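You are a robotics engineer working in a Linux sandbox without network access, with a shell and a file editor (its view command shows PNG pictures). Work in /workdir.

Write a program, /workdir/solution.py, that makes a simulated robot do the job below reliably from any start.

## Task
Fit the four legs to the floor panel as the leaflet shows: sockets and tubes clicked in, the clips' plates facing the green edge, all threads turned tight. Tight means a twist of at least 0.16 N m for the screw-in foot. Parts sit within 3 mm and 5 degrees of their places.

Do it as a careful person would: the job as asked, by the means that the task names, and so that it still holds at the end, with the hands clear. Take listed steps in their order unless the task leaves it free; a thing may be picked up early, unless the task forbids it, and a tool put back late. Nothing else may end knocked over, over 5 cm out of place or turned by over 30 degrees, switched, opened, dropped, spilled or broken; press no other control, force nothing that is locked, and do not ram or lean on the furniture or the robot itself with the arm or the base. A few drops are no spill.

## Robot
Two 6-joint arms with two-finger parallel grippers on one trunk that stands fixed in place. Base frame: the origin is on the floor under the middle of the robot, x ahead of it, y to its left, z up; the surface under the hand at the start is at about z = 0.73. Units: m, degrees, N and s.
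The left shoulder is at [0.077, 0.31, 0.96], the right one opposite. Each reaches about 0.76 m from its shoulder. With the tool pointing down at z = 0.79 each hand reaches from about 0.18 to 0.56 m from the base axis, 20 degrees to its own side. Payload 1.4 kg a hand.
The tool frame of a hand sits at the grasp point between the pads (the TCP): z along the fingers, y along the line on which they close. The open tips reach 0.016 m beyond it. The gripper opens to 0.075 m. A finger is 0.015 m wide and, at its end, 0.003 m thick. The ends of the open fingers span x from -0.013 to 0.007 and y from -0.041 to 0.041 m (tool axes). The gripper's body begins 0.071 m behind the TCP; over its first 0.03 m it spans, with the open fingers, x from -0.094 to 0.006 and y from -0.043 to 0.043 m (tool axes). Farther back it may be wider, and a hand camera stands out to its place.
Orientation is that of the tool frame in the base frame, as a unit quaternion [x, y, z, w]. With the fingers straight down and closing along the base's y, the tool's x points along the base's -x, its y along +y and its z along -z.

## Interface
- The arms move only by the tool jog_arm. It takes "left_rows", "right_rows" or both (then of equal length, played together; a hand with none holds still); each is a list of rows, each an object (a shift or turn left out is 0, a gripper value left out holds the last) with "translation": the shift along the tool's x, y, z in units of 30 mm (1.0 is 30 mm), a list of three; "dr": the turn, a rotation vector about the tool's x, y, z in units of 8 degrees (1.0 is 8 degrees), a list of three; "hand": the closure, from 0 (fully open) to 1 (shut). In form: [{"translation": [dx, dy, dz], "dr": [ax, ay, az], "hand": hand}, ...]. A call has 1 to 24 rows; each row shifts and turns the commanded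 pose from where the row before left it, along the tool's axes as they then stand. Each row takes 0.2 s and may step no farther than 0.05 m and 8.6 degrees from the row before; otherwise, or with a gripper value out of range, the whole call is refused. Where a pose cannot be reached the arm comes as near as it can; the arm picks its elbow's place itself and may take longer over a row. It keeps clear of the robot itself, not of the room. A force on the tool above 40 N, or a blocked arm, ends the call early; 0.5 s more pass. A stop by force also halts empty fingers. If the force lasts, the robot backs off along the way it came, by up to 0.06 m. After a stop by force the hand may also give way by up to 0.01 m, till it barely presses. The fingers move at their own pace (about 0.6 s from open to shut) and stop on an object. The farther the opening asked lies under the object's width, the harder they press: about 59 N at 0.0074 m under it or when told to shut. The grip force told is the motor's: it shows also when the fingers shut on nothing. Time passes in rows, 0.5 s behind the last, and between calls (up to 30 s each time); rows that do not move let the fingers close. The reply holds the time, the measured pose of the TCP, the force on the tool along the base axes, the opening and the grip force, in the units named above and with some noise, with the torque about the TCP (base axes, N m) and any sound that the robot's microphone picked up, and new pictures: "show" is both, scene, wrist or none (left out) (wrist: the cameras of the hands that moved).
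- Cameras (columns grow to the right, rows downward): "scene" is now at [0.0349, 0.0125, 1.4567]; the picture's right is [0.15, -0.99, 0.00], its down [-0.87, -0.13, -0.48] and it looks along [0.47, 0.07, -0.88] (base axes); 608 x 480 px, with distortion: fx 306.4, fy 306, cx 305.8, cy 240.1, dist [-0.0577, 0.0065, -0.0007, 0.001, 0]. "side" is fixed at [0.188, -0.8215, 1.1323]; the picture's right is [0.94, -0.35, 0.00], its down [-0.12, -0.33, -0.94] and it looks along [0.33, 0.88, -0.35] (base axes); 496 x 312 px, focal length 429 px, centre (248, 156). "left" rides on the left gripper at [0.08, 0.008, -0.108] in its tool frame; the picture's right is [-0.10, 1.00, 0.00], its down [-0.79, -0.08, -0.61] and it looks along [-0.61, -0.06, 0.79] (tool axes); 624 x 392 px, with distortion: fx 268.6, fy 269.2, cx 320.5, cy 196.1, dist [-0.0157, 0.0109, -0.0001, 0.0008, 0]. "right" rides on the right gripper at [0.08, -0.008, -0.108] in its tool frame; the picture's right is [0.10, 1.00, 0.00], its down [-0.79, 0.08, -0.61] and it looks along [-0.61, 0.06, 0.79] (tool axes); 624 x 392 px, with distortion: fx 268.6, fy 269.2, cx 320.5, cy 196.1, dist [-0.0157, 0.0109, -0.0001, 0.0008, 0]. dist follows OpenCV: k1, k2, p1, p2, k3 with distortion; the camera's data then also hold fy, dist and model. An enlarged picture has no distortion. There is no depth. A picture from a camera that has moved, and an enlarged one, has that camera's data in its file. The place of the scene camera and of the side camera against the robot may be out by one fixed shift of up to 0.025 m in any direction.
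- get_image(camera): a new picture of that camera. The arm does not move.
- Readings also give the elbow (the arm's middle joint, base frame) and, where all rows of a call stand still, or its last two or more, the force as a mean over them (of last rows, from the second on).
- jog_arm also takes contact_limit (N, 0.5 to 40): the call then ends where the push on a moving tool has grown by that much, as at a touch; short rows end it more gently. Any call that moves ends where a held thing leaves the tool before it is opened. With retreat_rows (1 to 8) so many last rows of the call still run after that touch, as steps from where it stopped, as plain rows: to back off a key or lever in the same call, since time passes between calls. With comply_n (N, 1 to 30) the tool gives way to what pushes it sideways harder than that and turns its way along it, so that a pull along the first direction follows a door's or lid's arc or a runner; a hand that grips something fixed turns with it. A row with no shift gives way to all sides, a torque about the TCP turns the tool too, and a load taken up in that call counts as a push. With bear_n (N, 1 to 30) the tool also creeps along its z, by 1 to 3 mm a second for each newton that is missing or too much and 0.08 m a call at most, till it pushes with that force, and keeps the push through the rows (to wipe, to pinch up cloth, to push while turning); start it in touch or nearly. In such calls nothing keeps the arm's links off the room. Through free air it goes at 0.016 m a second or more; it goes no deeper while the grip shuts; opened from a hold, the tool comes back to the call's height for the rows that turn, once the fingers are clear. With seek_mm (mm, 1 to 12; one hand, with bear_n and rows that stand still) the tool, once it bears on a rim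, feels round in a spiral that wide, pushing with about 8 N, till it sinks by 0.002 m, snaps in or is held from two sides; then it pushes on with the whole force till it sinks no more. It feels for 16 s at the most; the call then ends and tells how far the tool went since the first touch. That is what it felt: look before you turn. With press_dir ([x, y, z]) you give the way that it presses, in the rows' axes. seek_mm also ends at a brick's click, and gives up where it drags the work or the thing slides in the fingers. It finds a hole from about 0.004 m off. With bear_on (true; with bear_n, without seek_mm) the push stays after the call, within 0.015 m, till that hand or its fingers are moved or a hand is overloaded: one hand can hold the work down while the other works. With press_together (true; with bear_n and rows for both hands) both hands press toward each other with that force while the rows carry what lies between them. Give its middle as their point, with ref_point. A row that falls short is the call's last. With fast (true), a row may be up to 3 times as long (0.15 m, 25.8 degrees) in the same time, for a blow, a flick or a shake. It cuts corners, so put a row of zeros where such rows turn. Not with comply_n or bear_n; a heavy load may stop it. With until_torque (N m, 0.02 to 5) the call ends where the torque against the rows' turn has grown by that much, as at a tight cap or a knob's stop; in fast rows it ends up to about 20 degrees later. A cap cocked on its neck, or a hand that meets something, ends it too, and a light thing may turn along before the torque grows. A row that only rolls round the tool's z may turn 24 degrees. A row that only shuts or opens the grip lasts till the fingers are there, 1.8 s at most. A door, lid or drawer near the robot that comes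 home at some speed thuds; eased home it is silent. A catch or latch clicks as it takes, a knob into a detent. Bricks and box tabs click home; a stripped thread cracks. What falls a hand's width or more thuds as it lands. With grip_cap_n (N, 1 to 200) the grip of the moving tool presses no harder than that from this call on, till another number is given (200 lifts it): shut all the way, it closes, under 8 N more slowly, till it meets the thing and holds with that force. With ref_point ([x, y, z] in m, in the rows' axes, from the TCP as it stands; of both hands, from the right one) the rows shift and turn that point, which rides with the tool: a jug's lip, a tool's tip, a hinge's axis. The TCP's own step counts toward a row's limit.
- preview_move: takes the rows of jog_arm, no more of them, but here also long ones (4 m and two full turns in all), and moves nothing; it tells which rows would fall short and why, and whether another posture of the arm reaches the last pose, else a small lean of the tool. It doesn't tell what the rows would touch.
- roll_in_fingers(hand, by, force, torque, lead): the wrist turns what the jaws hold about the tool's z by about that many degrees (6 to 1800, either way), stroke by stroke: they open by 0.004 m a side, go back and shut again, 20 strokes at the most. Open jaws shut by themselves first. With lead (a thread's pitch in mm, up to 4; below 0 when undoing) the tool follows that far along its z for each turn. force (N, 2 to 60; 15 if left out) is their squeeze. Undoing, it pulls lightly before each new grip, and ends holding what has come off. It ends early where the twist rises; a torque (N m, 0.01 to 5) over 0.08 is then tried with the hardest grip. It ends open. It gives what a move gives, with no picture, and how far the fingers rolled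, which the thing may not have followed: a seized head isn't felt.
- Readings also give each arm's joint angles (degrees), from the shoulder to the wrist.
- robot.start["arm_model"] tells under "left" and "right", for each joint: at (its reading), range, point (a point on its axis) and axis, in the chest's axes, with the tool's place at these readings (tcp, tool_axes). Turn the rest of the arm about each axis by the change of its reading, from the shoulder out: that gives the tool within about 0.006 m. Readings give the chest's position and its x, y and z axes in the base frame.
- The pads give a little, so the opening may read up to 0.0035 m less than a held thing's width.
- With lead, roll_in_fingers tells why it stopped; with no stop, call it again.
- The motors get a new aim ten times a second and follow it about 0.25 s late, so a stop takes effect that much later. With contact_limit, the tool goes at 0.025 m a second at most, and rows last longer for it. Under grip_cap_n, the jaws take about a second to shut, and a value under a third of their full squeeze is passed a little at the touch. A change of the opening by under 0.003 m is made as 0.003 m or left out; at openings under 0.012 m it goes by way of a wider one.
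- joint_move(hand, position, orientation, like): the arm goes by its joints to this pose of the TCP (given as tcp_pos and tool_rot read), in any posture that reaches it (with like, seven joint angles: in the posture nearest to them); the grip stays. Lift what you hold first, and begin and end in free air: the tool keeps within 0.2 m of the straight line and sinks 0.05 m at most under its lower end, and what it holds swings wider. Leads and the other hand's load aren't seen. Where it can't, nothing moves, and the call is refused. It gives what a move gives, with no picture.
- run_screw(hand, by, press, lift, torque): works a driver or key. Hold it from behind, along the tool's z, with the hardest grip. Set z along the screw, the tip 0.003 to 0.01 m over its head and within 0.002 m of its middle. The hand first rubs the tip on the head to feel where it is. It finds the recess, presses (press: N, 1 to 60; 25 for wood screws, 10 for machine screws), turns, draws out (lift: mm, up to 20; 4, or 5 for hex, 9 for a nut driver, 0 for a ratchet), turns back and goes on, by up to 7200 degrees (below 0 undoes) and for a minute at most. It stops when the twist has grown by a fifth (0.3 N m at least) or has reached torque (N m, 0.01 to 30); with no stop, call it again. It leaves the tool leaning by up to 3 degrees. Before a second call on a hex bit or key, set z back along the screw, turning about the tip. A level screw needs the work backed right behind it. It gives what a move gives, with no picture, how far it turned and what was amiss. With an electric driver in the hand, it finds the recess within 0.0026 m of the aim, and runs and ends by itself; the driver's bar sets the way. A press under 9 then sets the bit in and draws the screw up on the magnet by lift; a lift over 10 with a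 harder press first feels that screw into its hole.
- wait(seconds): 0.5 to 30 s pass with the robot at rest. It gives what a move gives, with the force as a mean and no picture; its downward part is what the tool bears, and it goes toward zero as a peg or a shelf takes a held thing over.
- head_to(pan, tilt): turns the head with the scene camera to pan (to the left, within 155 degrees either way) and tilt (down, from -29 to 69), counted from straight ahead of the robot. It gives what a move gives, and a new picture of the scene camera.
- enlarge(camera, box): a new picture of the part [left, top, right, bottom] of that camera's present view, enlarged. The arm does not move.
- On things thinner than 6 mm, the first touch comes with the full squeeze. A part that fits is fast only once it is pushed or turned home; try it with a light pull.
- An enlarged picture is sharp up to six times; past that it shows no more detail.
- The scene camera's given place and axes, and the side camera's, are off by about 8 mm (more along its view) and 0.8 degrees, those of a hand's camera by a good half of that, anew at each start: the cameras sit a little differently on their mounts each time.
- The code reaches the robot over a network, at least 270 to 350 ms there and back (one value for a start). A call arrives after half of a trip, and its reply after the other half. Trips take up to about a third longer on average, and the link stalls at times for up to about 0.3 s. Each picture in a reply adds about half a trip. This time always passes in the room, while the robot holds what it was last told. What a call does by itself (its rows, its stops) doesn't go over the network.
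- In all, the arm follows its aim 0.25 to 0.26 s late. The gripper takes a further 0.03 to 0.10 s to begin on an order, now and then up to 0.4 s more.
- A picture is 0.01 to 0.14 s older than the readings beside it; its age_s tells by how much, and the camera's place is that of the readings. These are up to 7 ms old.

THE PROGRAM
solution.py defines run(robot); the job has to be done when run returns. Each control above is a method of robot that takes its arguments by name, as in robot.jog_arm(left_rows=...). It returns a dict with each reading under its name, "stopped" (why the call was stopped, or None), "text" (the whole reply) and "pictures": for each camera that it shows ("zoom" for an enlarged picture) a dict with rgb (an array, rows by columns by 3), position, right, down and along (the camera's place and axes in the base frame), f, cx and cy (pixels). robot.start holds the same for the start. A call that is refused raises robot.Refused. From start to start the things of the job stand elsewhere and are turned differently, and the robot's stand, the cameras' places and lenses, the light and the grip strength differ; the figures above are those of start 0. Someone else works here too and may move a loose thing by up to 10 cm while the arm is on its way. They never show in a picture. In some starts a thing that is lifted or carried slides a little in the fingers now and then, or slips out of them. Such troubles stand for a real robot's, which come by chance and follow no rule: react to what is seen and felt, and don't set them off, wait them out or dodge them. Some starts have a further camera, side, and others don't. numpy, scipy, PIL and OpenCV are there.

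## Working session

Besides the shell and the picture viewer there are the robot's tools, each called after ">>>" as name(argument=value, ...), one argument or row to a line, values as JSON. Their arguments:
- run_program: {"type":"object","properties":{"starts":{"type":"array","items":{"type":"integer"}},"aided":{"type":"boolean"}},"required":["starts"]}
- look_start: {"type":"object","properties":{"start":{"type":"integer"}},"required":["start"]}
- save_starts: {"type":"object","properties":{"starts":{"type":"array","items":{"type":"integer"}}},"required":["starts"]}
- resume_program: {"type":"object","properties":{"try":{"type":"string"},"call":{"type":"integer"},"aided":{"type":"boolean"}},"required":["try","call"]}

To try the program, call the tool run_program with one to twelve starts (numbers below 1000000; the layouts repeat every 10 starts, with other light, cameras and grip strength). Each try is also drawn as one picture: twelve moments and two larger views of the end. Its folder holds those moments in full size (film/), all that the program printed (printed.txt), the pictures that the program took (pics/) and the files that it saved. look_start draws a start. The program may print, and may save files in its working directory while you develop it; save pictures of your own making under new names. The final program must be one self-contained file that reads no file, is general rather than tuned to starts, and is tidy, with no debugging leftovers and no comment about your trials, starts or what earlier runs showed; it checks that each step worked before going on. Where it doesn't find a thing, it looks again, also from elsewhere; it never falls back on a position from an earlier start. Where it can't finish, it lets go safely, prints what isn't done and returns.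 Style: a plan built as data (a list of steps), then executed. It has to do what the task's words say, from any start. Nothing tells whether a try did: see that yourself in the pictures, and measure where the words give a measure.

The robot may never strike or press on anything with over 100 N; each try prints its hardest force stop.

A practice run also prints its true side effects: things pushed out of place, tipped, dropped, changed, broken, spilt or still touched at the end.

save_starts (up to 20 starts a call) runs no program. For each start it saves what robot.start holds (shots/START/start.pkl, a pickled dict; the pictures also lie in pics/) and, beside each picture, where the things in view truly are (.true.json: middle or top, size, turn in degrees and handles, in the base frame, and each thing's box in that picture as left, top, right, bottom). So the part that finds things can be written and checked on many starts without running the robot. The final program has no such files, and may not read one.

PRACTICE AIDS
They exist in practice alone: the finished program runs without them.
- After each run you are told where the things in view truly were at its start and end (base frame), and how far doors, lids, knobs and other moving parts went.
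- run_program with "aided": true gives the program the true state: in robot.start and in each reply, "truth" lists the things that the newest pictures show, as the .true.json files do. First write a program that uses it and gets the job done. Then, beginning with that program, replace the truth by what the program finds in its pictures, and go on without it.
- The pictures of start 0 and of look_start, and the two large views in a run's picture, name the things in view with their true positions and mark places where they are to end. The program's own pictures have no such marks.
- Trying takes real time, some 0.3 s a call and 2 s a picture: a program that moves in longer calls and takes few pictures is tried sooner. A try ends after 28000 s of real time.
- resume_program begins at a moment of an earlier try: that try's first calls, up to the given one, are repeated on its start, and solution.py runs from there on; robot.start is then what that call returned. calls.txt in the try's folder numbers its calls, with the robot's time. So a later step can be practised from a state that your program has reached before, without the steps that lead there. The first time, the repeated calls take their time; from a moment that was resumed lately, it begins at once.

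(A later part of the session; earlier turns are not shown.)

>>> run_program(
  starts=[1000,1111,1222,1333,1444,1555],
  aided=false,
)

```text
start 1000: the program ran to its end; ended at 1766 s after 847 calls; force stops 0; side effects: none; picture: runs/028_start1000/film.png
truly, at the start (base frame, m): plinth clip middle [0.548, 0.524, 0.748], turned -30.0 degrees; plinth clip middle [0.54, 0.411, 0.748], turned 80.0 degrees; leg socket middle [0.313, 0.47, 0.758], turned 45.0 degrees; leg tube middle [0.311, -0.254, 0.755], turned 58.0 degrees; screw-in foot middle [0.607, -0.288, 0.758], turned 6.0 degrees; leg socket middle [0.443, 0.547, 0.757], turned 16.0 degrees; leg tube middle [0.47, -0.361, 0.753], turned -78.0 degrees; screw-in foot middle [0.481, -0.151, 0.76], turned 19.0 degrees; leg socket middle [0.552, 0.335, 0.757], turned 29.0 degrees; leg tube middle [0.474, -0.223, 0.786], turned 79.0 degrees; screw-in foot middle [0.615, -0.158, 0.758], turned -42.0 degrees; leg socket middle [0.424, 0.312, 0.758], turned -166.0 degrees; leg tube middle [0.311, -0.006, 0.755], turned 15.0 degrees; screw-in foot middle [0.292, -0.107, 0.758], turned -24.0 degrees; leg kit board middle [0.475, 0.11, 0.747], turned -90.0 degrees; unit floor panel middle [0.476, 0.11, 0.748], turned -90.0 degrees
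truly, at the end (base frame, m): plinth clip middle [0.403, 0.012, 0.792], turned -93.0 degrees; plinth clip middle [0.404, 0.21, 0.792], turned -89.0 degrees; leg socket middle [0.411, 0.21, 0.765], turned -44.0 degrees; leg tube middle [0.561, 0.209, 0.809], turned -140.0 degrees; screw-in foot middle [0.41, 0.01, 0.854], turned 46.0 degrees; leg socket middle [0.561, 0.209, 0.765], turned -29.0 degrees; leg tube middle [0.41, 0.01, 0.809], turned -96.0 degrees; screw-in foot middle [0.561, 0.209, 0.854], turned 159.0 degrees; leg socket middle [0.41, 0.01, 0.765], turned -16.0 degrees; leg tube middle [0.56, 0.01, 0.809], turned 123.0 degrees; screw-in foot middle [0.411, 0.21, 0.854], turned -3.0 degrees; leg socket middle [0.56, 0.01, 0.765], turned 169.0 degrees; leg tube middle [0.411, 0.21, 0.809], turned 89.0 degrees; screw-in foot middle [0.56, 0.01, 0.854], turned 15.0 degrees
truly, parts that move: way bar (green end pushed in: it drives in; red: o slides from -5 (shut) to 5 (open) mm: 5 at the start, 5 to 5 on the way, 5 at the end; electric cross screwdriver shaft turns from 0 (shut) to 360 (open) degrees: -0 at the start, -0 to -0 on the way, -0 at the end
All four legs are fitted.

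start 1111: the program ran to its end; ended at 1798 s after 836 calls; force stops 0; side effects: none; picture: runs/028_start1111/film.png
truly, at the start (base frame, m): plinth clip middle [0.593, 0.348, 0.748], turned -61.0 degrees; plinth clip middle [0.528, 0.166, 0.748], turned 126.0 degrees; leg socket middle [0.509, 0.372, 0.757], turned 93.0 degrees; leg tube middle [0.39, -0.434, 0.755], turned 163.0 degrees; screw-in foot middle [0.321, -0.413, 0.758], turned 86.0 degrees; leg socket middle [0.361, 0.158, 0.758], turned -83.0 degrees; leg tube middle [0.485, -0.256, 0.755], turned 168.0 degrees; screw-in foot middle [0.432, -0.334, 0.758], turned -159.0 degrees; leg socket middle [0.298, 0.312, 0.757], turned 123.0 degrees; leg tube middle [0.581, -0.481, 0.755], turned 85.0 degrees; screw-in foot middle [0.463, -0.473, 0.759], turned -44.0 degrees; leg socket middle [0.344, 0.393, 0.757], turned -177.0 degrees; leg tube middle [0.643, -0.368, 0.755], turned 43.0 degrees; screw-in foot middle [0.633, -0.277, 0.758], turned 147.0 degrees; leg kit board middle [0.475, -0.04, 0.747], turned -90.0 degrees; unit floor panel middle [0.476, -0.04, 0.748], turned -90.0 degrees
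truly, at the end (base frame, m): plinth clip middle [0.403, -0.14, 0.792], turned -89.0 degrees; plinth clip middle [0.403, 0.06, 0.792], turned -90.0 degrees; leg socket middle [0.409, -0.14, 0.765], turned 44.0 degrees; leg tube middle [0.559, -0.141, 0.809], turned -105.0 degrees; screw-in foot middle [0.409, -0.14, 0.854], turned 135.0 degrees; leg socket middle [0.559, -0.141, 0.765], turned -48.0 degrees; leg tube middle [0.56, 0.059, 0.809], turned -178.0 degrees; screw-in foot middle [0.559, -0.141, 0.854], turned -130.0 degrees; leg socket middle [0.41, 0.06, 0.765], turned 84.0 degrees; leg tube middle [0.409, -0.14, 0.809], turned -58.0 degrees; screw-in foot middle [0.56, 0.059, 0.854], turned 59.0 degrees; leg socket middle [0.56, 0.059, 0.765], turned 138.0 degrees; leg tube middle [0.41, 0.06, 0.809], turned -169.0 degrees; screw-in foot middle [0.41, 0.06, 0.854], turned -173.0 degrees
truly, parts that move: way bar (green end pushed in: it drives in; red: o slides from -5 (shut) to 5 (open) mm: 5 at the start, 5 to 5 on the way, 5 at the end; electric cross screwdriver shaft turns from 0 (shut) to 360 (open) degrees: -0 at the start, -0 to -0 on the way, -0 at the end
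All four legs are fitted.

start 1222: the program ran to its end; ended at 1886 s after 935 calls; force stops 0; side effects: none; picture: runs/028_start1222/film.png
truly, at the start (base frame, m): plinth clip middle [0.636, 0.397, 0.748], turned -3.0 degrees; plinth clip middle [0.707, 0.329, 0.748], turned -3.0 degrees; leg socket middle [0.499, 0.461, 0.758], turned 10.0 degrees; leg tube middle [0.359, 0.122, 0.755], turned 16.0 degrees; screw-in foot middle [0.344, -0.122, 0.758], turned -130.0 degrees; leg socket middle [0.426, 0.249, 0.758], turned -1.0 degrees; leg tube middle [0.661, -0.291, 0.755], turned 2.0 degrees; screw-in foot middle [0.494, -0.411, 0.749], turned 35.0 degrees; leg socket middle [0.345, 0.416, 0.757], turned -127.0 degrees; leg tube middle [0.381, -0.301, 0.755], turned 94.0 degrees; screw-in foot middle [0.617, -0.356, 0.762], turned -72.0 degrees; leg socket middle [0.528, 0.252, 0.758], turned 107.0 degrees; leg tube middle [0.397, -0.349, 0.755], turned 88.0 degrees; screw-in foot middle [0.53, -0.172, 0.76], turned 162.0 degrees; leg kit board middle [0.525, 0.06, 0.747], turned -90.0 degrees; unit floor panel middle [0.526, 0.06, 0.748], turned -90.0 degrees
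truly, at the end (base frame, m): plinth clip middle [0.451, -0.034, 0.792], turned -93.0 degrees; plinth clip middle [0.46, 0.166, 0.792], turned -93.0 degrees; leg socket middle [0.456, -0.034, 0.765], turned -69.0 degrees; leg tube middle [0.617, 0.158, 0.809], turned -131.0 degrees; screw-in foot middle [0.617, 0.158, 0.854], turned -89.0 degrees; leg socket middle [0.606, -0.042, 0.765], turned -36.0 degrees; leg tube middle [0.467, 0.166, 0.809], turned 151.0 degrees; screw-in foot middle [0.456, -0.034, 0.854], turned 46.0 degrees; leg socket middle [0.467, 0.166, 0.765], turned -154.0 degrees; leg tube middle [0.606, -0.042, 0.809], turned 133.0 degrees; screw-in foot middle [0.606, -0.042, 0.854], turned -47.0 degrees; leg socket middle [0.617, 0.158, 0.765], turned 153.0 degrees; leg tube middle [0.456, -0.034, 0.809], turned 146.0 degrees; screw-in foot middle [0.467, 0.166, 0.854], turned -149.0 degrees
truly, parts that move: way bar (green end pushed in: it drives in; red: o slides from -5 (shut) to 5 (open) mm: 5 at the start, 5 to 5 on the way, 5 at the end
All four legs are fitted.

start 1333: the program ran to its end; ended at 1801 s after 862 calls; force stops 0; side effects: none; picture: runs/028_start1333/film.png
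truly, at the start (base frame, m): plinth clip middle [0.577, 0.494, 0.748], turned 9.0 degrees; plinth clip middle [0.391, 0.532, 0.748], turned 134.0 degrees; leg socket middle [0.334, 0.458, 0.758], turned -2.0 degrees; leg tube middle [0.299, -0.101, 0.755], turned -32.0 degrees; screw-in foot middle [0.621, -0.29, 0.758], turned 72.0 degrees; leg socket middle [0.38, 0.36, 0.76], turned -90.0 degrees; leg tube middle [0.399, -0.336, 0.755], turned 49.0 degrees; screw-in foot middle [0.47, -0.105, 0.758], turned -43.0 degrees; leg socket middle [0.47, 0.45, 0.76], turned -90.0 degrees; leg tube middle [0.295, 0.038, 0.755], turned -54.0 degrees; screw-in foot middle [0.402, -0.274, 0.758], turned -171.0 degrees; leg socket middle [0.462, 0.307, 0.758], turned -69.0 degrees; leg tube middle [0.594, -0.159, 0.755], turned 154.0 degrees; screw-in foot middle [0.322, -0.269, 0.758], turned 93.0 degrees; unit floor panel middle [0.476, 0.11, 0.748], turned -90.0 degrees; leg kit board middle [0.475, 0.11, 0.747], turned -90.0 degrees
truly, at the end (base frame, m): plinth clip middle [0.403, 0.01, 0.792], turned -91.0 degrees; plinth clip middle [0.403, 0.21, 0.792], turned -90.0 degrees; leg socket middle [0.41, 0.21, 0.765], turned -43.0 degrees; leg tube middle [0.41, 0.01, 0.809], turned 144.0 degrees; screw-in foot middle [0.41, 0.21, 0.854], turned 113.0 degrees; leg socket middle [0.41, 0.01, 0.765], turned -144.0 degrees; leg tube middle [0.56, 0.009, 0.809], turned 140.0 degrees; screw-in foot middle [0.56, 0.009, 0.854], turned -57.0 degrees; leg socket middle [0.56, 0.209, 0.765], turned -120.0 degrees; leg tube middle [0.56, 0.209, 0.809], turned -125.0 degrees; screw-in foot middle [0.41, 0.01, 0.854], turned -156.0 degrees; leg socket middle [0.56, 0.009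, 0.765], turned -41.0 degrees; leg tube middle [0.41, 0.21, 0.809], turned 157.0 degrees; screw-in foot middle [0.56, 0.209, 0.854], turned 148.0 degrees
truly, parts that move: way bar (green end pushed in: it drives in; red: o slides from -5 (shut) to 5 (open) mm: 5 at the start, 5 to 5 on the way, 5 at the end; electric cross screwdriver shaft turns from 0 (shut) to 360 (open) degrees: -0 at the start, -0 to -0 on the way, -0 at the end
All four legs are fitted.

start 1444: the program ran to its end; ended at 1830 s after 896 calls; force stops 0; side effects: none; picture: runs/028_start1444/film.png
truly, at the start (base frame, m): plinth clip middle [0.578, 0.376, 0.748], turned -3.0 degrees; plinth clip middle [0.609, 0.092, 0.748], turned -115.0 degrees; leg socket middle [0.28, 0.29, 0.758], turned 148.0 degrees; leg tube middle [0.439, -0.163, 0.786], turned -69.0 degrees; screw-in foot middle [0.564, -0.216, 0.758], turned 175.0 degrees; leg socket middle [0.504, 0.279, 0.757], turned -49.0 degrees; leg tube middle [0.44, -0.229, 0.755], turned -177.0 degrees; screw-in foot middle [0.301, -0.326, 0.758], turned -169.0 degrees; leg socket middle [0.386, 0.253, 0.758], turned -159.0 degrees; leg tube middle [0.541, -0.152, 0.755], turned 160.0 degrees; screw-in foot middle [0.244, -0.101, 0.758], turned -155.0 degrees; leg socket middle [0.386, 0.496, 0.757], turned -66.0 degrees; leg tube middle [0.604, -0.025, 0.755], turned -155.0 degrees; screw-in foot middle [0.489, -0.447, 0.749], turned 24.0 degrees; unit floor panel middle [0.426, 0.06, 0.748], turned -90.0 degrees; leg kit board middle [0.425, 0.06, 0.747], turned -90.0 degrees
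truly, at the end (base frame, m): plinth clip middle [0.354, -0.039, 0.792], turned -91.0 degrees; plinth clip middle [0.356, 0.161, 0.792], turned -90.0 degrees; leg socket middle [0.363, 0.161, 0.765], turned 101.0 degrees; leg tube middle [0.511, -0.04, 0.809], turned -65.0 degrees; screw-in foot middle [0.511, -0.04, 0.854], turned -169.0 degrees; leg socket middle [0.361, -0.039, 0.765], turned -90.0 degrees; leg tube middle [0.363, 0.161, 0.809], turned -91.0 degrees; screw-in foot middle [0.361, -0.039, 0.854], turned -121.0 degrees; leg socket middle [0.511, -0.04, 0.765], turned -119.0 degrees; leg tube middle [0.361, -0.039, 0.809], turned -47.0 degrees; screw-in foot middle [0.513, 0.16, 0.854], turned -61.0 degrees; leg socket middle [0.513, 0.16, 0.765], turned -116.0 degrees; leg tube middle [0.513, 0.16, 0.809], turned -158.0 degrees; screw-in foot middle [0.363, 0.161, 0.854], turned -19.0 degrees
truly, parts that move: way bar (green end pushed in: it drives in; red: o slides from -5 (shut) to 5 (open) mm: 5 at the start, 5 to 5 on the way, 5 at the end; electric cross screwdriver shaft turns from 0 (shut) to 360 (open) degrees: -0 at the start, -0 to -0 on the way, -0 at the end
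While trying to click in the tube of leg 4: the hand has no room for that grasp.
All four legs are fitted.

start 1555: the program ran to its end; ended at 1836 s after 901 calls; force stops 0; side effects: none; picture: runs/028_start1555/film.png
truly, at the start (base frame, m): plinth clip middle [0.558, 0.422, 0.748], turned 162.0 degrees; plinth clip middle [0.421, 0.437, 0.748], turned -14.0 degrees; leg socket middle [0.279, 0.412, 0.758], turned -158.0 degrees; leg tube middle [0.239, -0.27, 0.755], turned -15.0 degrees; screw-in foot middle [0.598, -0.291, 0.758], turned 82.0 degrees; leg socket middle [0.542, 0.232, 0.757], turned 115.0 degrees; leg tube middle [0.447, -0.441, 0.755], turned 54.0 degrees; screw-in foot middle [0.351, -0.348, 0.757], turned 26.0 degrees; leg socket middle [0.251, 0.292, 0.757], turned -128.0 degrees; leg tube middle [0.559, -0.416, 0.755], turned 56.0 degrees; screw-in foot middle [0.263, -0.346, 0.758], turned -158.0 degrees; leg socket middle [0.466, 0.213, 0.758], turned 179.0 degrees; leg tube middle [0.438, -0.205, 0.755], turned -173.0 degrees; screw-in foot middle [0.38, -0.442, 0.758], turned -14.0 degrees; leg kit board middle [0.425, 0.01, 0.747], turned -90.0 degrees; unit floor panel middle [0.426, 0.01, 0.748], turned -90.0 degrees
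truly, at the end (base frame, m): plinth clip middle [0.355, 0.111, 0.792], turned -90.0 degrees; plinth clip middle [0.354, -0.088, 0.792], turned -92.0 degrees; leg socket middle [0.36, -0.089, 0.765], turned 61.0 degrees; leg tube middle [0.513, 0.109, 0.809], turned -13.0 degrees; screw-in foot middle [0.513, 0.109, 0.854], turned 117.0 degrees; leg socket middle [0.513, 0.109, 0.765], turned 98.0 degrees; leg tube middle [0.363, 0.111, 0.809], turned 93.0 degrees; screw-in foot middle [0.363, 0.111, 0.854], turned -35.0 degrees; leg socket middle [0.363, 0.111, 0.765], turned -153.0 degrees; leg tube middle [0.36, -0.089, 0.809], turned 70.0 degrees; screw-in foot middle [0.36, -0.089, 0.854], turned -109.0 degrees; leg socket middle [0.51, -0.091, 0.765], turned -161.0 degrees; leg tube middle [0.51, -0.091, 0.809], turned -122.0 degrees; screw-in foot middle [0.51, -0.091, 0.854], turned 37.0 degrees
truly, parts that move: way bar (green end pushed in: it drives in; red: o slides from -5 (shut) to 5 (open) mm: 5 at the start, 5 to 5 on the way, 5 at the end
All four legs are fitted.
```

```bash
cd /workdir && cmp solution.py data/solution_v2.py && echo same && wc -l solution.py && ls runs | tail -12
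```

```text
same
2507 solution.py
027_start72
027_start73
027_start74
027_start76
027_start78
027_start79
028_start1000
028_start1111
028_start1222
028_start1333
028_start1444
028_start1555
```

>>> run_program(
  starts=[1666,1777,1888,1999,2342,2566],
  aided=false,
)

```text
start 1666: the program ran to its end; ended at 2039 s after 976 calls; force stops 0; side effects: none; picture: runs/029_start1666/film.png
truly, at the start (base frame, m): plinth clip middle [0.546, 0.524, 0.748], turned 63.0 degrees; plinth clip middle [0.661, 0.188, 0.748], turned -61.0 degrees; leg socket middle [0.289, 0.23, 0.757], turned -93.0 degrees; leg tube middle [0.596, -0.166, 0.755], turned -70.0 degrees; screw-in foot middle [0.305, -0.273, 0.758], turned -63.0 degrees; leg socket middle [0.296, 0.339, 0.757], turned 8.0 degrees; leg tube middle [0.381, -0.323, 0.755], turned 107.0 degrees; screw-in foot middle [0.488, -0.223, 0.757], turned -51.0 degrees; leg socket middle [0.379, 0.539, 0.757], turned -111.0 degrees; leg tube middle [0.636, -0.27, 0.755], turned -32.0 degrees; screw-in foot middle [0.576, -0.366, 0.75], turned -173.0 degrees; leg socket middle [0.63, 0.475, 0.757], turned 22.0 degrees; leg tube middle [0.299, -0.103, 0.755], turned 8.0 degrees; screw-in foot middle [0.455, -0.425, 0.749], turned 14.0 degrees; leg kit board middle [0.475, 0.11, 0.747], turned -90.0 degrees; unit floor panel middle [0.476, 0.11, 0.748], turned -90.0 degrees
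truly, at the end (base frame, m): plinth clip middle [0.405, 0.212, 0.792], turned -90.0 degrees; plinth clip middle [0.402, 0.012, 0.792], turned -90.0 degrees; leg socket middle [0.41, 0.012, 0.765], turned -98.0 degrees; leg tube middle [0.562, 0.21, 0.809], turned -42.0 degrees; screw-in foot middle [0.56, 0.01, 0.854], turned -23.0 degrees; leg socket middle [0.562, 0.21, 0.765], turned -52.0 degrees; leg tube middle [0.41, 0.012, 0.809], turned -52.0 degrees; screw-in foot middle [0.41, 0.012, 0.854], turned -138.0 degrees; leg socket middle [0.56, 0.01, 0.765], turned 172.0 degrees; leg tube middle [0.412, 0.212, 0.809], turned -136.0 degrees; screw-in foot middle [0.562, 0.21, 0.854], turned -49.0 degrees; leg socket middle [0.412, 0.212, 0.765], turned -44.0 degrees; leg tube middle [0.56, 0.01, 0.809], turned 176.0 degrees; screw-in foot middle [0.412, 0.212, 0.854], turned 30.0 degrees
truly, parts that move: way bar (green end pushed in: it drives in; red: o slides from -5 (shut) to 5 (open) mm: 5 at the start, 5 to 5 on the way, 5 at the end; electric cross screwdriver shaft turns from 0 (shut) to 360 (open) degrees: -0 at the start, -0 to -0 on the way, -0 at the end
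While trying to click in the tube of leg 3: a tube is no longer where it was.
While pressing a tube home: the left arm stopped: row 3 (row 3: the arm would meet the robot's body; short by 0.005 m and 1.0 degrees).
All four legs are fitted.

start 1777: the program ran to its end; ended at 1844 s after 891 calls; force stops 0; side effects: none; picture: runs/029_start1777/film.png
truly, at the start (base frame, m): plinth clip middle [0.568, 0.32, 0.748], turned -86.0 degrees; plinth clip middle [0.658, 0.146, 0.748], turned -27.0 degrees; leg socket middle [0.317, 0.218, 0.758], turned -122.0 degrees; leg tube middle [0.634, -0.482, 0.755], turned -13.0 degrees; screw-in foot middle [0.564, -0.534, 0.758], turned 8.0 degrees; leg socket middle [0.299, 0.309, 0.757], turned 167.0 degrees; leg tube middle [0.354, -0.451, 0.755], turned -160.0 degrees; screw-in foot middle [0.31, -0.306, 0.758], turned 108.0 degrees; leg socket middle [0.548, 0.167, 0.757], turned -18.0 degrees; leg tube middle [0.428, -0.534, 0.755], turned -52.0 degrees; screw-in foot middle [0.607, -0.336, 0.758], turned -65.0 degrees; leg socket middle [0.448, 0.34, 0.757], turned -21.0 degrees; leg tube middle [0.478, -0.416, 0.786], turned 105.0 degrees; screw-in foot middle [0.308, -0.388, 0.758], turned -16.0 degrees; leg kit board middle [0.475, -0.09, 0.747], turned -90.0 degrees; unit floor panel middle [0.476, -0.09, 0.748], turned -90.0 degrees
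truly, at the end (base frame, m): plinth clip middle [0.398, -0.19, 0.792], turned -91.0 degrees; plinth clip middle [0.404, 0.009, 0.792], turned -91.0 degrees; leg socket middle [0.555, -0.196, 0.765], turned 176.0 degrees; leg tube middle [0.411, 0.009, 0.809], turned 175.0 degrees; screw-in foot middle [0.411, 0.009, 0.854], turned 61.0 degrees; leg socket middle [0.411, 0.009, 0.765], turned 125.0 degrees; leg tube middle [0.561, 0.004, 0.809], turned -88.0 degrees; screw-in foot middle [0.405, -0.191, 0.854], turned 111.0 degrees; leg socket middle [0.405, -0.191, 0.765], turned -84.0 degrees; leg tube middle [0.405, -0.191, 0.809], turned -132.0 degrees; screw-in foot middle [0.561, 0.004, 0.854], turned -31.0 degrees; leg socket middle [0.561, 0.004, 0.765], turned -62.0 degrees; leg tube middle [0.555, -0.196, 0.809], turned 129.0 degrees; screw-in foot middle [0.555, -0.196, 0.854], turned 42.0 degrees
truly, parts that move: way bar (green end pushed in: it drives in; red: o slides from -5 (shut) to 5 (open) mm: 5 at the start, 5 to 5 on the way, 5 at the end; electric cross screwdriver shaft turns from 0 (shut) to 360 (open) degrees: -0 at the start, -0 to -0 on the way, -0 at the end
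All four legs are fitted.

start 1888: the program ran to its end; ended at 1841 s after 884 calls; force stops 0; side effects: none; picture: runs/029_start1888/film.png
truly, at the start (base frame, m): plinth clip middle [0.564, 0.353, 0.748], turned -70.0 degrees; plinth clip middle [0.625, 0.219, 0.748], turned 156.0 degrees; leg socket middle [0.315, 0.279, 0.757], turned 92.0 degrees; leg tube middle [0.306, 0.017, 0.755], turned -29.0 degrees; screw-in foot middle [0.535, -0.215, 0.762], turned -90.0 degrees; leg socket middle [0.545, 0.435, 0.757], turned 106.0 degrees; leg tube middle [0.302, -0.094, 0.755], turned 150.0 degrees; screw-in foot middle [0.375, -0.384, 0.758], turned 133.0 degrees; leg socket middle [0.649, 0.341, 0.757], turned -57.0 degrees; leg tube middle [0.488, -0.3, 0.755], turned -179.0 degrees; screw-in foot middle [0.481, -0.512, 0.749], turned 105.0 degrees; leg socket middle [0.302, 0.203, 0.757], turned -87.0 degrees; leg tube middle [0.554, -0.429, 0.755], turned -78.0 degrees; screw-in foot middle [0.616, -0.289, 0.758], turned 165.0 degrees; leg kit board middle [0.475, 0.01, 0.747], turned -90.0 degrees; unit floor panel middle [0.476, 0.01, 0.748], turned -90.0 degrees
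truly, at the end (base frame, m): plinth clip middle [0.391, -0.09, 0.792], turned -91.0 degrees; plinth clip middle [0.397, 0.11, 0.792], turned -91.0 degrees; leg socket middle [0.398, -0.091, 0.765], turned 80.0 degrees; leg tube middle [0.553, 0.105, 0.809], turned -149.0 degrees; screw-in foot middle [0.398, -0.091, 0.854], turned -142.0 degrees; leg socket middle [0.553, 0.105, 0.765], turned 69.0 degrees; leg tube middle [0.547, -0.095, 0.809], turned 135.0 degrees; screw-in foot middle [0.553, 0.105, 0.854], turned -155.0 degrees; leg socket middle [0.403, 0.109, 0.765], turned -124.0 degrees; leg tube middle [0.403, 0.109, 0.809], turned -171.0 degrees; screw-in foot middle [0.403, 0.109, 0.854], turned -91.0 degrees; leg socket middle [0.547, -0.095, 0.765], turned -128.0 degrees; leg tube middle [0.398, -0.091, 0.809], turned -81.0 degrees; screw-in foot middle [0.547, -0.095, 0.854], turned -176.0 degrees
truly, parts that move: way bar (green end pushed in: it drives in; red: o slides from -5 (shut) to 5 (open) mm: 5 at the start, 5 to 5 on the way, 5 at the end; electric cross screwdriver shaft turns from 0 (shut) to 360 (open) degrees: -0 at the start, -0 to -0 on the way, -0 at the end
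While trying to slide a clip onto leg 4, its plate toward the green edge: a clip is no longer where it was.
All four legs are fitted.

start 1999: the program ran to its end; ended at 1835 s after 852 calls; force stops 0; side effects: none; picture: runs/029_start1999/film.png
truly, at the start (base frame, m): plinth clip middle [0.565, 0.453, 0.748], turned -68.0 degrees; plinth clip middle [0.249, 0.315, 0.748], turned 130.0 degrees; leg socket middle [0.269, 0.455, 0.758], turned -153.0 degrees; leg tube middle [0.542, -0.264, 0.755], turned 176.0 degrees; screw-in foot middle [0.277, -0.242, 0.758], turned 6.0 degrees; leg socket middle [0.572, 0.35, 0.757], turned 121.0 degrees; leg tube middle [0.505, -0.367, 0.752], turned -73.0 degrees; screw-in foot middle [0.367, -0.349, 0.758], turned -162.0 degrees; leg socket middle [0.419, 0.513, 0.757], turned -173.0 degrees; leg tube middle [0.554, -0.186, 0.755], turned -138.0 degrees; screw-in foot middle [0.598, -0.107, 0.758], turned -12.0 degrees; leg socket middle [0.473, 0.427, 0.758], turned 17.0 degrees; leg tube middle [0.238, -0.03, 0.755], turned -40.0 degrees; screw-in foot middle [0.422, -0.214, 0.758], turned -5.0 degrees; unit floor panel middle [0.426, 0.11, 0.748], turned -90.0 degrees
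truly, at the end (base frame, m): plinth clip middle [0.35, 0.011, 0.792], turned -91.0 degrees; plinth clip middle [0.354, 0.21, 0.792], turned -92.0 degrees; leg socket middle [0.356, 0.01, 0.765], turned -126.0 degrees; leg tube middle [0.506, 0.006, 0.809], turned -74.0 degrees; screw-in foot middle [0.511, 0.206, 0.854], turned 49.0 degrees; leg socket middle [0.361, 0.21, 0.765], turned 101.0 degrees; leg tube middle [0.511, 0.206, 0.809], turned -144.0 degrees; screw-in foot middle [0.506, 0.006, 0.854], turned -118.0 degrees; leg socket middle [0.511, 0.206, 0.765], turned 137.0 degrees; leg tube middle [0.356, 0.01, 0.809], turned -98.0 degrees; screw-in foot middle [0.361, 0.21, 0.854], turned 33.0 degrees; leg socket middle [0.506, 0.006, 0.765], turned -21.0 degrees; leg tube middle [0.361, 0.21, 0.809], turned 114.0 degrees; screw-in foot middle [0.356, 0.01, 0.854], turned -16.0 degrees
truly, parts that move: way bar (green end pushed in: it drives in; red: o slides from -5 (shut) to 5 (open) mm: 5 at the start, 5 to 5 on the way, 5 at the end; electric cross screwdriver shaft turns from 0 (shut) to 360 (open) degrees: -0 at the start, -0 to -0 on the way, -0 at the end
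All four legs are fitted.

start 2342: the program ran to its end; ended at 2081 s after 1002 calls; force stops 0; side effects: none; picture: runs/029_start2342/film.png
truly, at the start (base frame, m): plinth clip middle [0.636, 0.397, 0.748], turned -3.0 degrees; plinth clip middle [0.707, 0.329, 0.748], turned -3.0 degrees; leg socket middle [0.499, 0.461, 0.758], turned 10.0 degrees; leg tube middle [0.359, 0.122, 0.755], turned 16.0 degrees; screw-in foot middle [0.344, -0.122, 0.758], turned -130.0 degrees; leg socket middle [0.426, 0.249, 0.758], turned -1.0 degrees; leg tube middle [0.661, -0.291, 0.755], turned 2.0 degrees; screw-in foot middle [0.494, -0.411, 0.749], turned 35.0 degrees; leg socket middle [0.345, 0.416, 0.757], turned -127.0 degrees; leg tube middle [0.381, -0.301, 0.755], turned 94.0 degrees; screw-in foot middle [0.617, -0.356, 0.762], turned -72.0 degrees; leg socket middle [0.528, 0.252, 0.758], turned 107.0 degrees; leg tube middle [0.397, -0.349, 0.755], turned 88.0 degrees; screw-in foot middle [0.53, -0.172, 0.76], turned 162.0 degrees; leg kit board middle [0.525, 0.06, 0.747], turned -90.0 degrees; unit floor panel middle [0.526, 0.06, 0.748], turned -90.0 degrees
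truly, at the end (base frame, m): plinth clip middle [0.454, -0.038, 0.792], turned -91.0 degrees; plinth clip middle [0.454, 0.161, 0.792], turned -90.0 degrees; leg socket middle [0.461, 0.161, 0.765], turned -52.0 degrees; leg tube middle [0.611, 0.16, 0.809], turned -128.0 degrees; screw-in foot middle [0.611, 0.16, 0.854], turned -86.0 degrees; leg socket middle [0.61, -0.04, 0.765], turned -20.0 degrees; leg tube middle [0.461, 0.161, 0.809], turned 150.0 degrees; screw-in foot middle [0.46, -0.039, 0.854], turned 78.0 degrees; leg socket middle [0.46, -0.039, 0.765], turned 168.0 degrees; leg tube middle [0.61, -0.04, 0.809], turned 132.0 degrees; screw-in foot middle [0.61, -0.04, 0.854], turned -33.0 degrees; leg socket middle [0.611, 0.16, 0.765], turned 155.0 degrees; leg tube middle [0.46, -0.039, 0.809], turned 144.0 degrees; screw-in foot middle [0.461, 0.161, 0.854], turned 170.0 degrees
truly, parts that move: way bar (green end pushed in: it drives in; red: o slides from -5 (shut) to 5 (open) mm: 5 at the start, 5 to 5 on the way, 5 at the end
While trying to click in the socket of leg 3: the left arm stopped: stopped in row 5 (left hand): the held thing left the tool; the commanded pose is now the measured one.
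While trying to click in the tube of leg 3: the tube is not on leg 3 as it should be.
While trying to click in the tube of leg 3: the tube on leg 3 has not clicked.
While trying to click in the tube of leg 3: the tube on leg 3 has not clicked.
While trying to click in the tube of leg 3: the tube is not on leg 3 as it should be.
While trying to click in the tube of leg 3: the tube is not on leg 3 as it should be.
All four legs are fitted.

start 2566: the program ran to its end; ended at 2003 s after 931 calls; force stops 0; side effects: none; picture: runs/029_start2566/film.png
truly, at the start (base frame, m): plinth clip middle [0.546, 0.524, 0.748], turned 63.0 degrees; plinth clip middle [0.661, 0.188, 0.748], turned -61.0 degrees; leg socket middle [0.289, 0.23, 0.757], turned -93.0 degrees; leg tube middle [0.596, -0.166, 0.755], turned -70.0 degrees; screw-in foot middle [0.305, -0.273, 0.758], turned -63.0 degrees; leg socket middle [0.296, 0.339, 0.757], turned 8.0 degrees; leg tube middle [0.381, -0.323, 0.755], turned 107.0 degrees; screw-in foot middle [0.488, -0.223, 0.757], turned -51.0 degrees; leg socket middle [0.379, 0.539, 0.757], turned -111.0 degrees; leg tube middle [0.636, -0.27, 0.755], turned -32.0 degrees; screw-in foot middle [0.576, -0.366, 0.75], turned -173.0 degrees; leg socket middle [0.63, 0.475, 0.757], turned 22.0 degrees; leg tube middle [0.299, -0.103, 0.755], turned 8.0 degrees; screw-in foot middle [0.455, -0.425, 0.749], turned 14.0 degrees; leg kit board middle [0.475, 0.11, 0.747], turned -90.0 degrees; unit floor panel middle [0.476, 0.11, 0.748], turned -90.0 degrees
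truly, at the end (base frame, m): plinth clip middle [0.403, 0.21, 0.792], turned -90.0 degrees; plinth clip middle [0.403, 0.01, 0.792], turned -91.0 degrees; leg socket middle [0.409, 0.01, 0.765], turned -102.0 degrees; leg tube middle [0.409, 0.01, 0.809], turned -88.0 degrees; screw-in foot middle [0.559, 0.008, 0.854], turned -23.0 degrees; leg socket middle [0.561, 0.208, 0.765], turned -52.0 degrees; leg tube middle [0.561, 0.208, 0.809], turned -42.0 degrees; screw-in foot middle [0.409, 0.01, 0.854], turned -144.0 degrees; leg socket middle [0.559, 0.008, 0.765], turned 173.0 degrees; leg tube middle [0.411, 0.21, 0.809], turned -136.0 degrees; screw-in foot middle [0.561, 0.208, 0.854], turned -46.0 degrees; leg socket middle [0.411, 0.21, 0.765], turned 24.0 degrees; leg tube middle [0.559, 0.008, 0.809], turned 176.0 degrees; screw-in foot middle [0.411, 0.21, 0.854], turned 13.0 degrees
truly, parts that move: way bar (green end pushed in: it drives in; red: o slides from -5 (shut) to 5 (open) mm: 5 at the start, 5 to 5 on the way, 5 at the end; electric cross screwdriver shaft turns from 0 (shut) to 360 (open) degrees: -0 at the start, -0 to -0 on the way, -0 at the end
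All four legs are fitted.
```

```bash
cd /workdir && ls runs/029_start2342 runs/029_start2342/film && head -c 1500 runs/029_start2342/calls.txt && wc -l src/*.py
```

```text
runs/029_start2342:
calls.txt
film
film.png
pics
printed.txt
solution.py

runs/029_start2342/film:
00_0s.png
01_67s.png
02_152s.png
03_235s.png
04_365s.png
05_539s.png
06_758s.png
07_937s.png
08_1155s.png
09_1425s.png
10_1946s.png
11_2081s.png
1 1.5 s joint_move
2 3.7 s joint_move
3 5.1 s head_to
4 6.7 s head_to
5 7.2 s enlarge
6 7.8 s enlarge
7 8.3 s enlarge
8 8.9 s enlarge
9 9.4 s enlarge
10 9.9 s enlarge
11 10.5 s enlarge
12 11.0 s enlarge
13 29.1 s jog_arm
14 32.4 s jog_arm
15 37.1 s jog_arm
16 40.6 s jog_arm
17 45.5 s jog_arm
18 46.6 s joint_move
19 50.9 s jog_arm
20 54.2 s jog_arm
21 58.9 s jog_arm
22 62.6 s jog_arm
23 67.4 s jog_arm
24 68.5 s joint_move
25 70.1 s jog_arm
26 74.4 s jog_arm
27 78.5 s jog_arm
28 82.5 s jog_arm
29 83.2 s enlarge
30 85.5 s jog_arm
31 86.1 s enlarge
32 88.4 s jog_arm
33 90.4 s jog_arm
34 92.1 s jog_arm
35 94.0 s jog_arm
36 98.9 s jog_arm
37 99.4 s enlarge
38 100.9 s jog_arm
39 102.4 s jog_arm
40 103.9 s jog_arm
41 105.3 s jog_arm
42 106.8 s jog_arm
43 108.1 s jog_arm
44 108.6 s enlarge
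45 110.3 s jog_arm
46 112.4 s jog_arm
47 114.1 s jog_arm
48 115.7 s jog_arm
49 117.5 s jog_arm
50 119.2 s jog_arm
51 120.8 s jog_arm
52 122.3 s jog_arm
53 124.0 s jog_arm
54 126.2 s jog_arm
55 129.8 s jog_arm
56 133.2 s jog_arm
57 134.3 s joint_move
58 135.9 s jog_arm
59 140.0 s jog_arm
60 144.1 s jog_arm
61 144.7 s enlarge
62 146.6 s jog_arm
63 148.7 s jog_arm
64 150.1 s jog_arm
65 151.8 s jog_arm
66 153.7 s jog_arm
67 157.6 s jog_arm
68 158.1 s enlarge
69 159.6 s jog_arm
70 161.1 s jog_arm
71 162.3 s jog_arm
72 162.9 s enlarge
73 164.6 s jog_arm
74 166.1 s jog_arm
75 167.6 s jog_arm
76 169.0 s jog_arm
77 171.1 s jog_arm
78 172.8 s jog_arm
79 174.4 s jog_arm
80 175.9 s jog_arm
81 177.4 s jog_arm
82   155 src/a_base.py
   230 src/b_shapes.py
   515 src/c_vision.py
   171 src/d_world.py
   328 src/e_arm.py
   370 src/f_move.py
   321 src/g_plan.py
   294 src/h_work.py
   123 src/i_main.py
  2507 total
```

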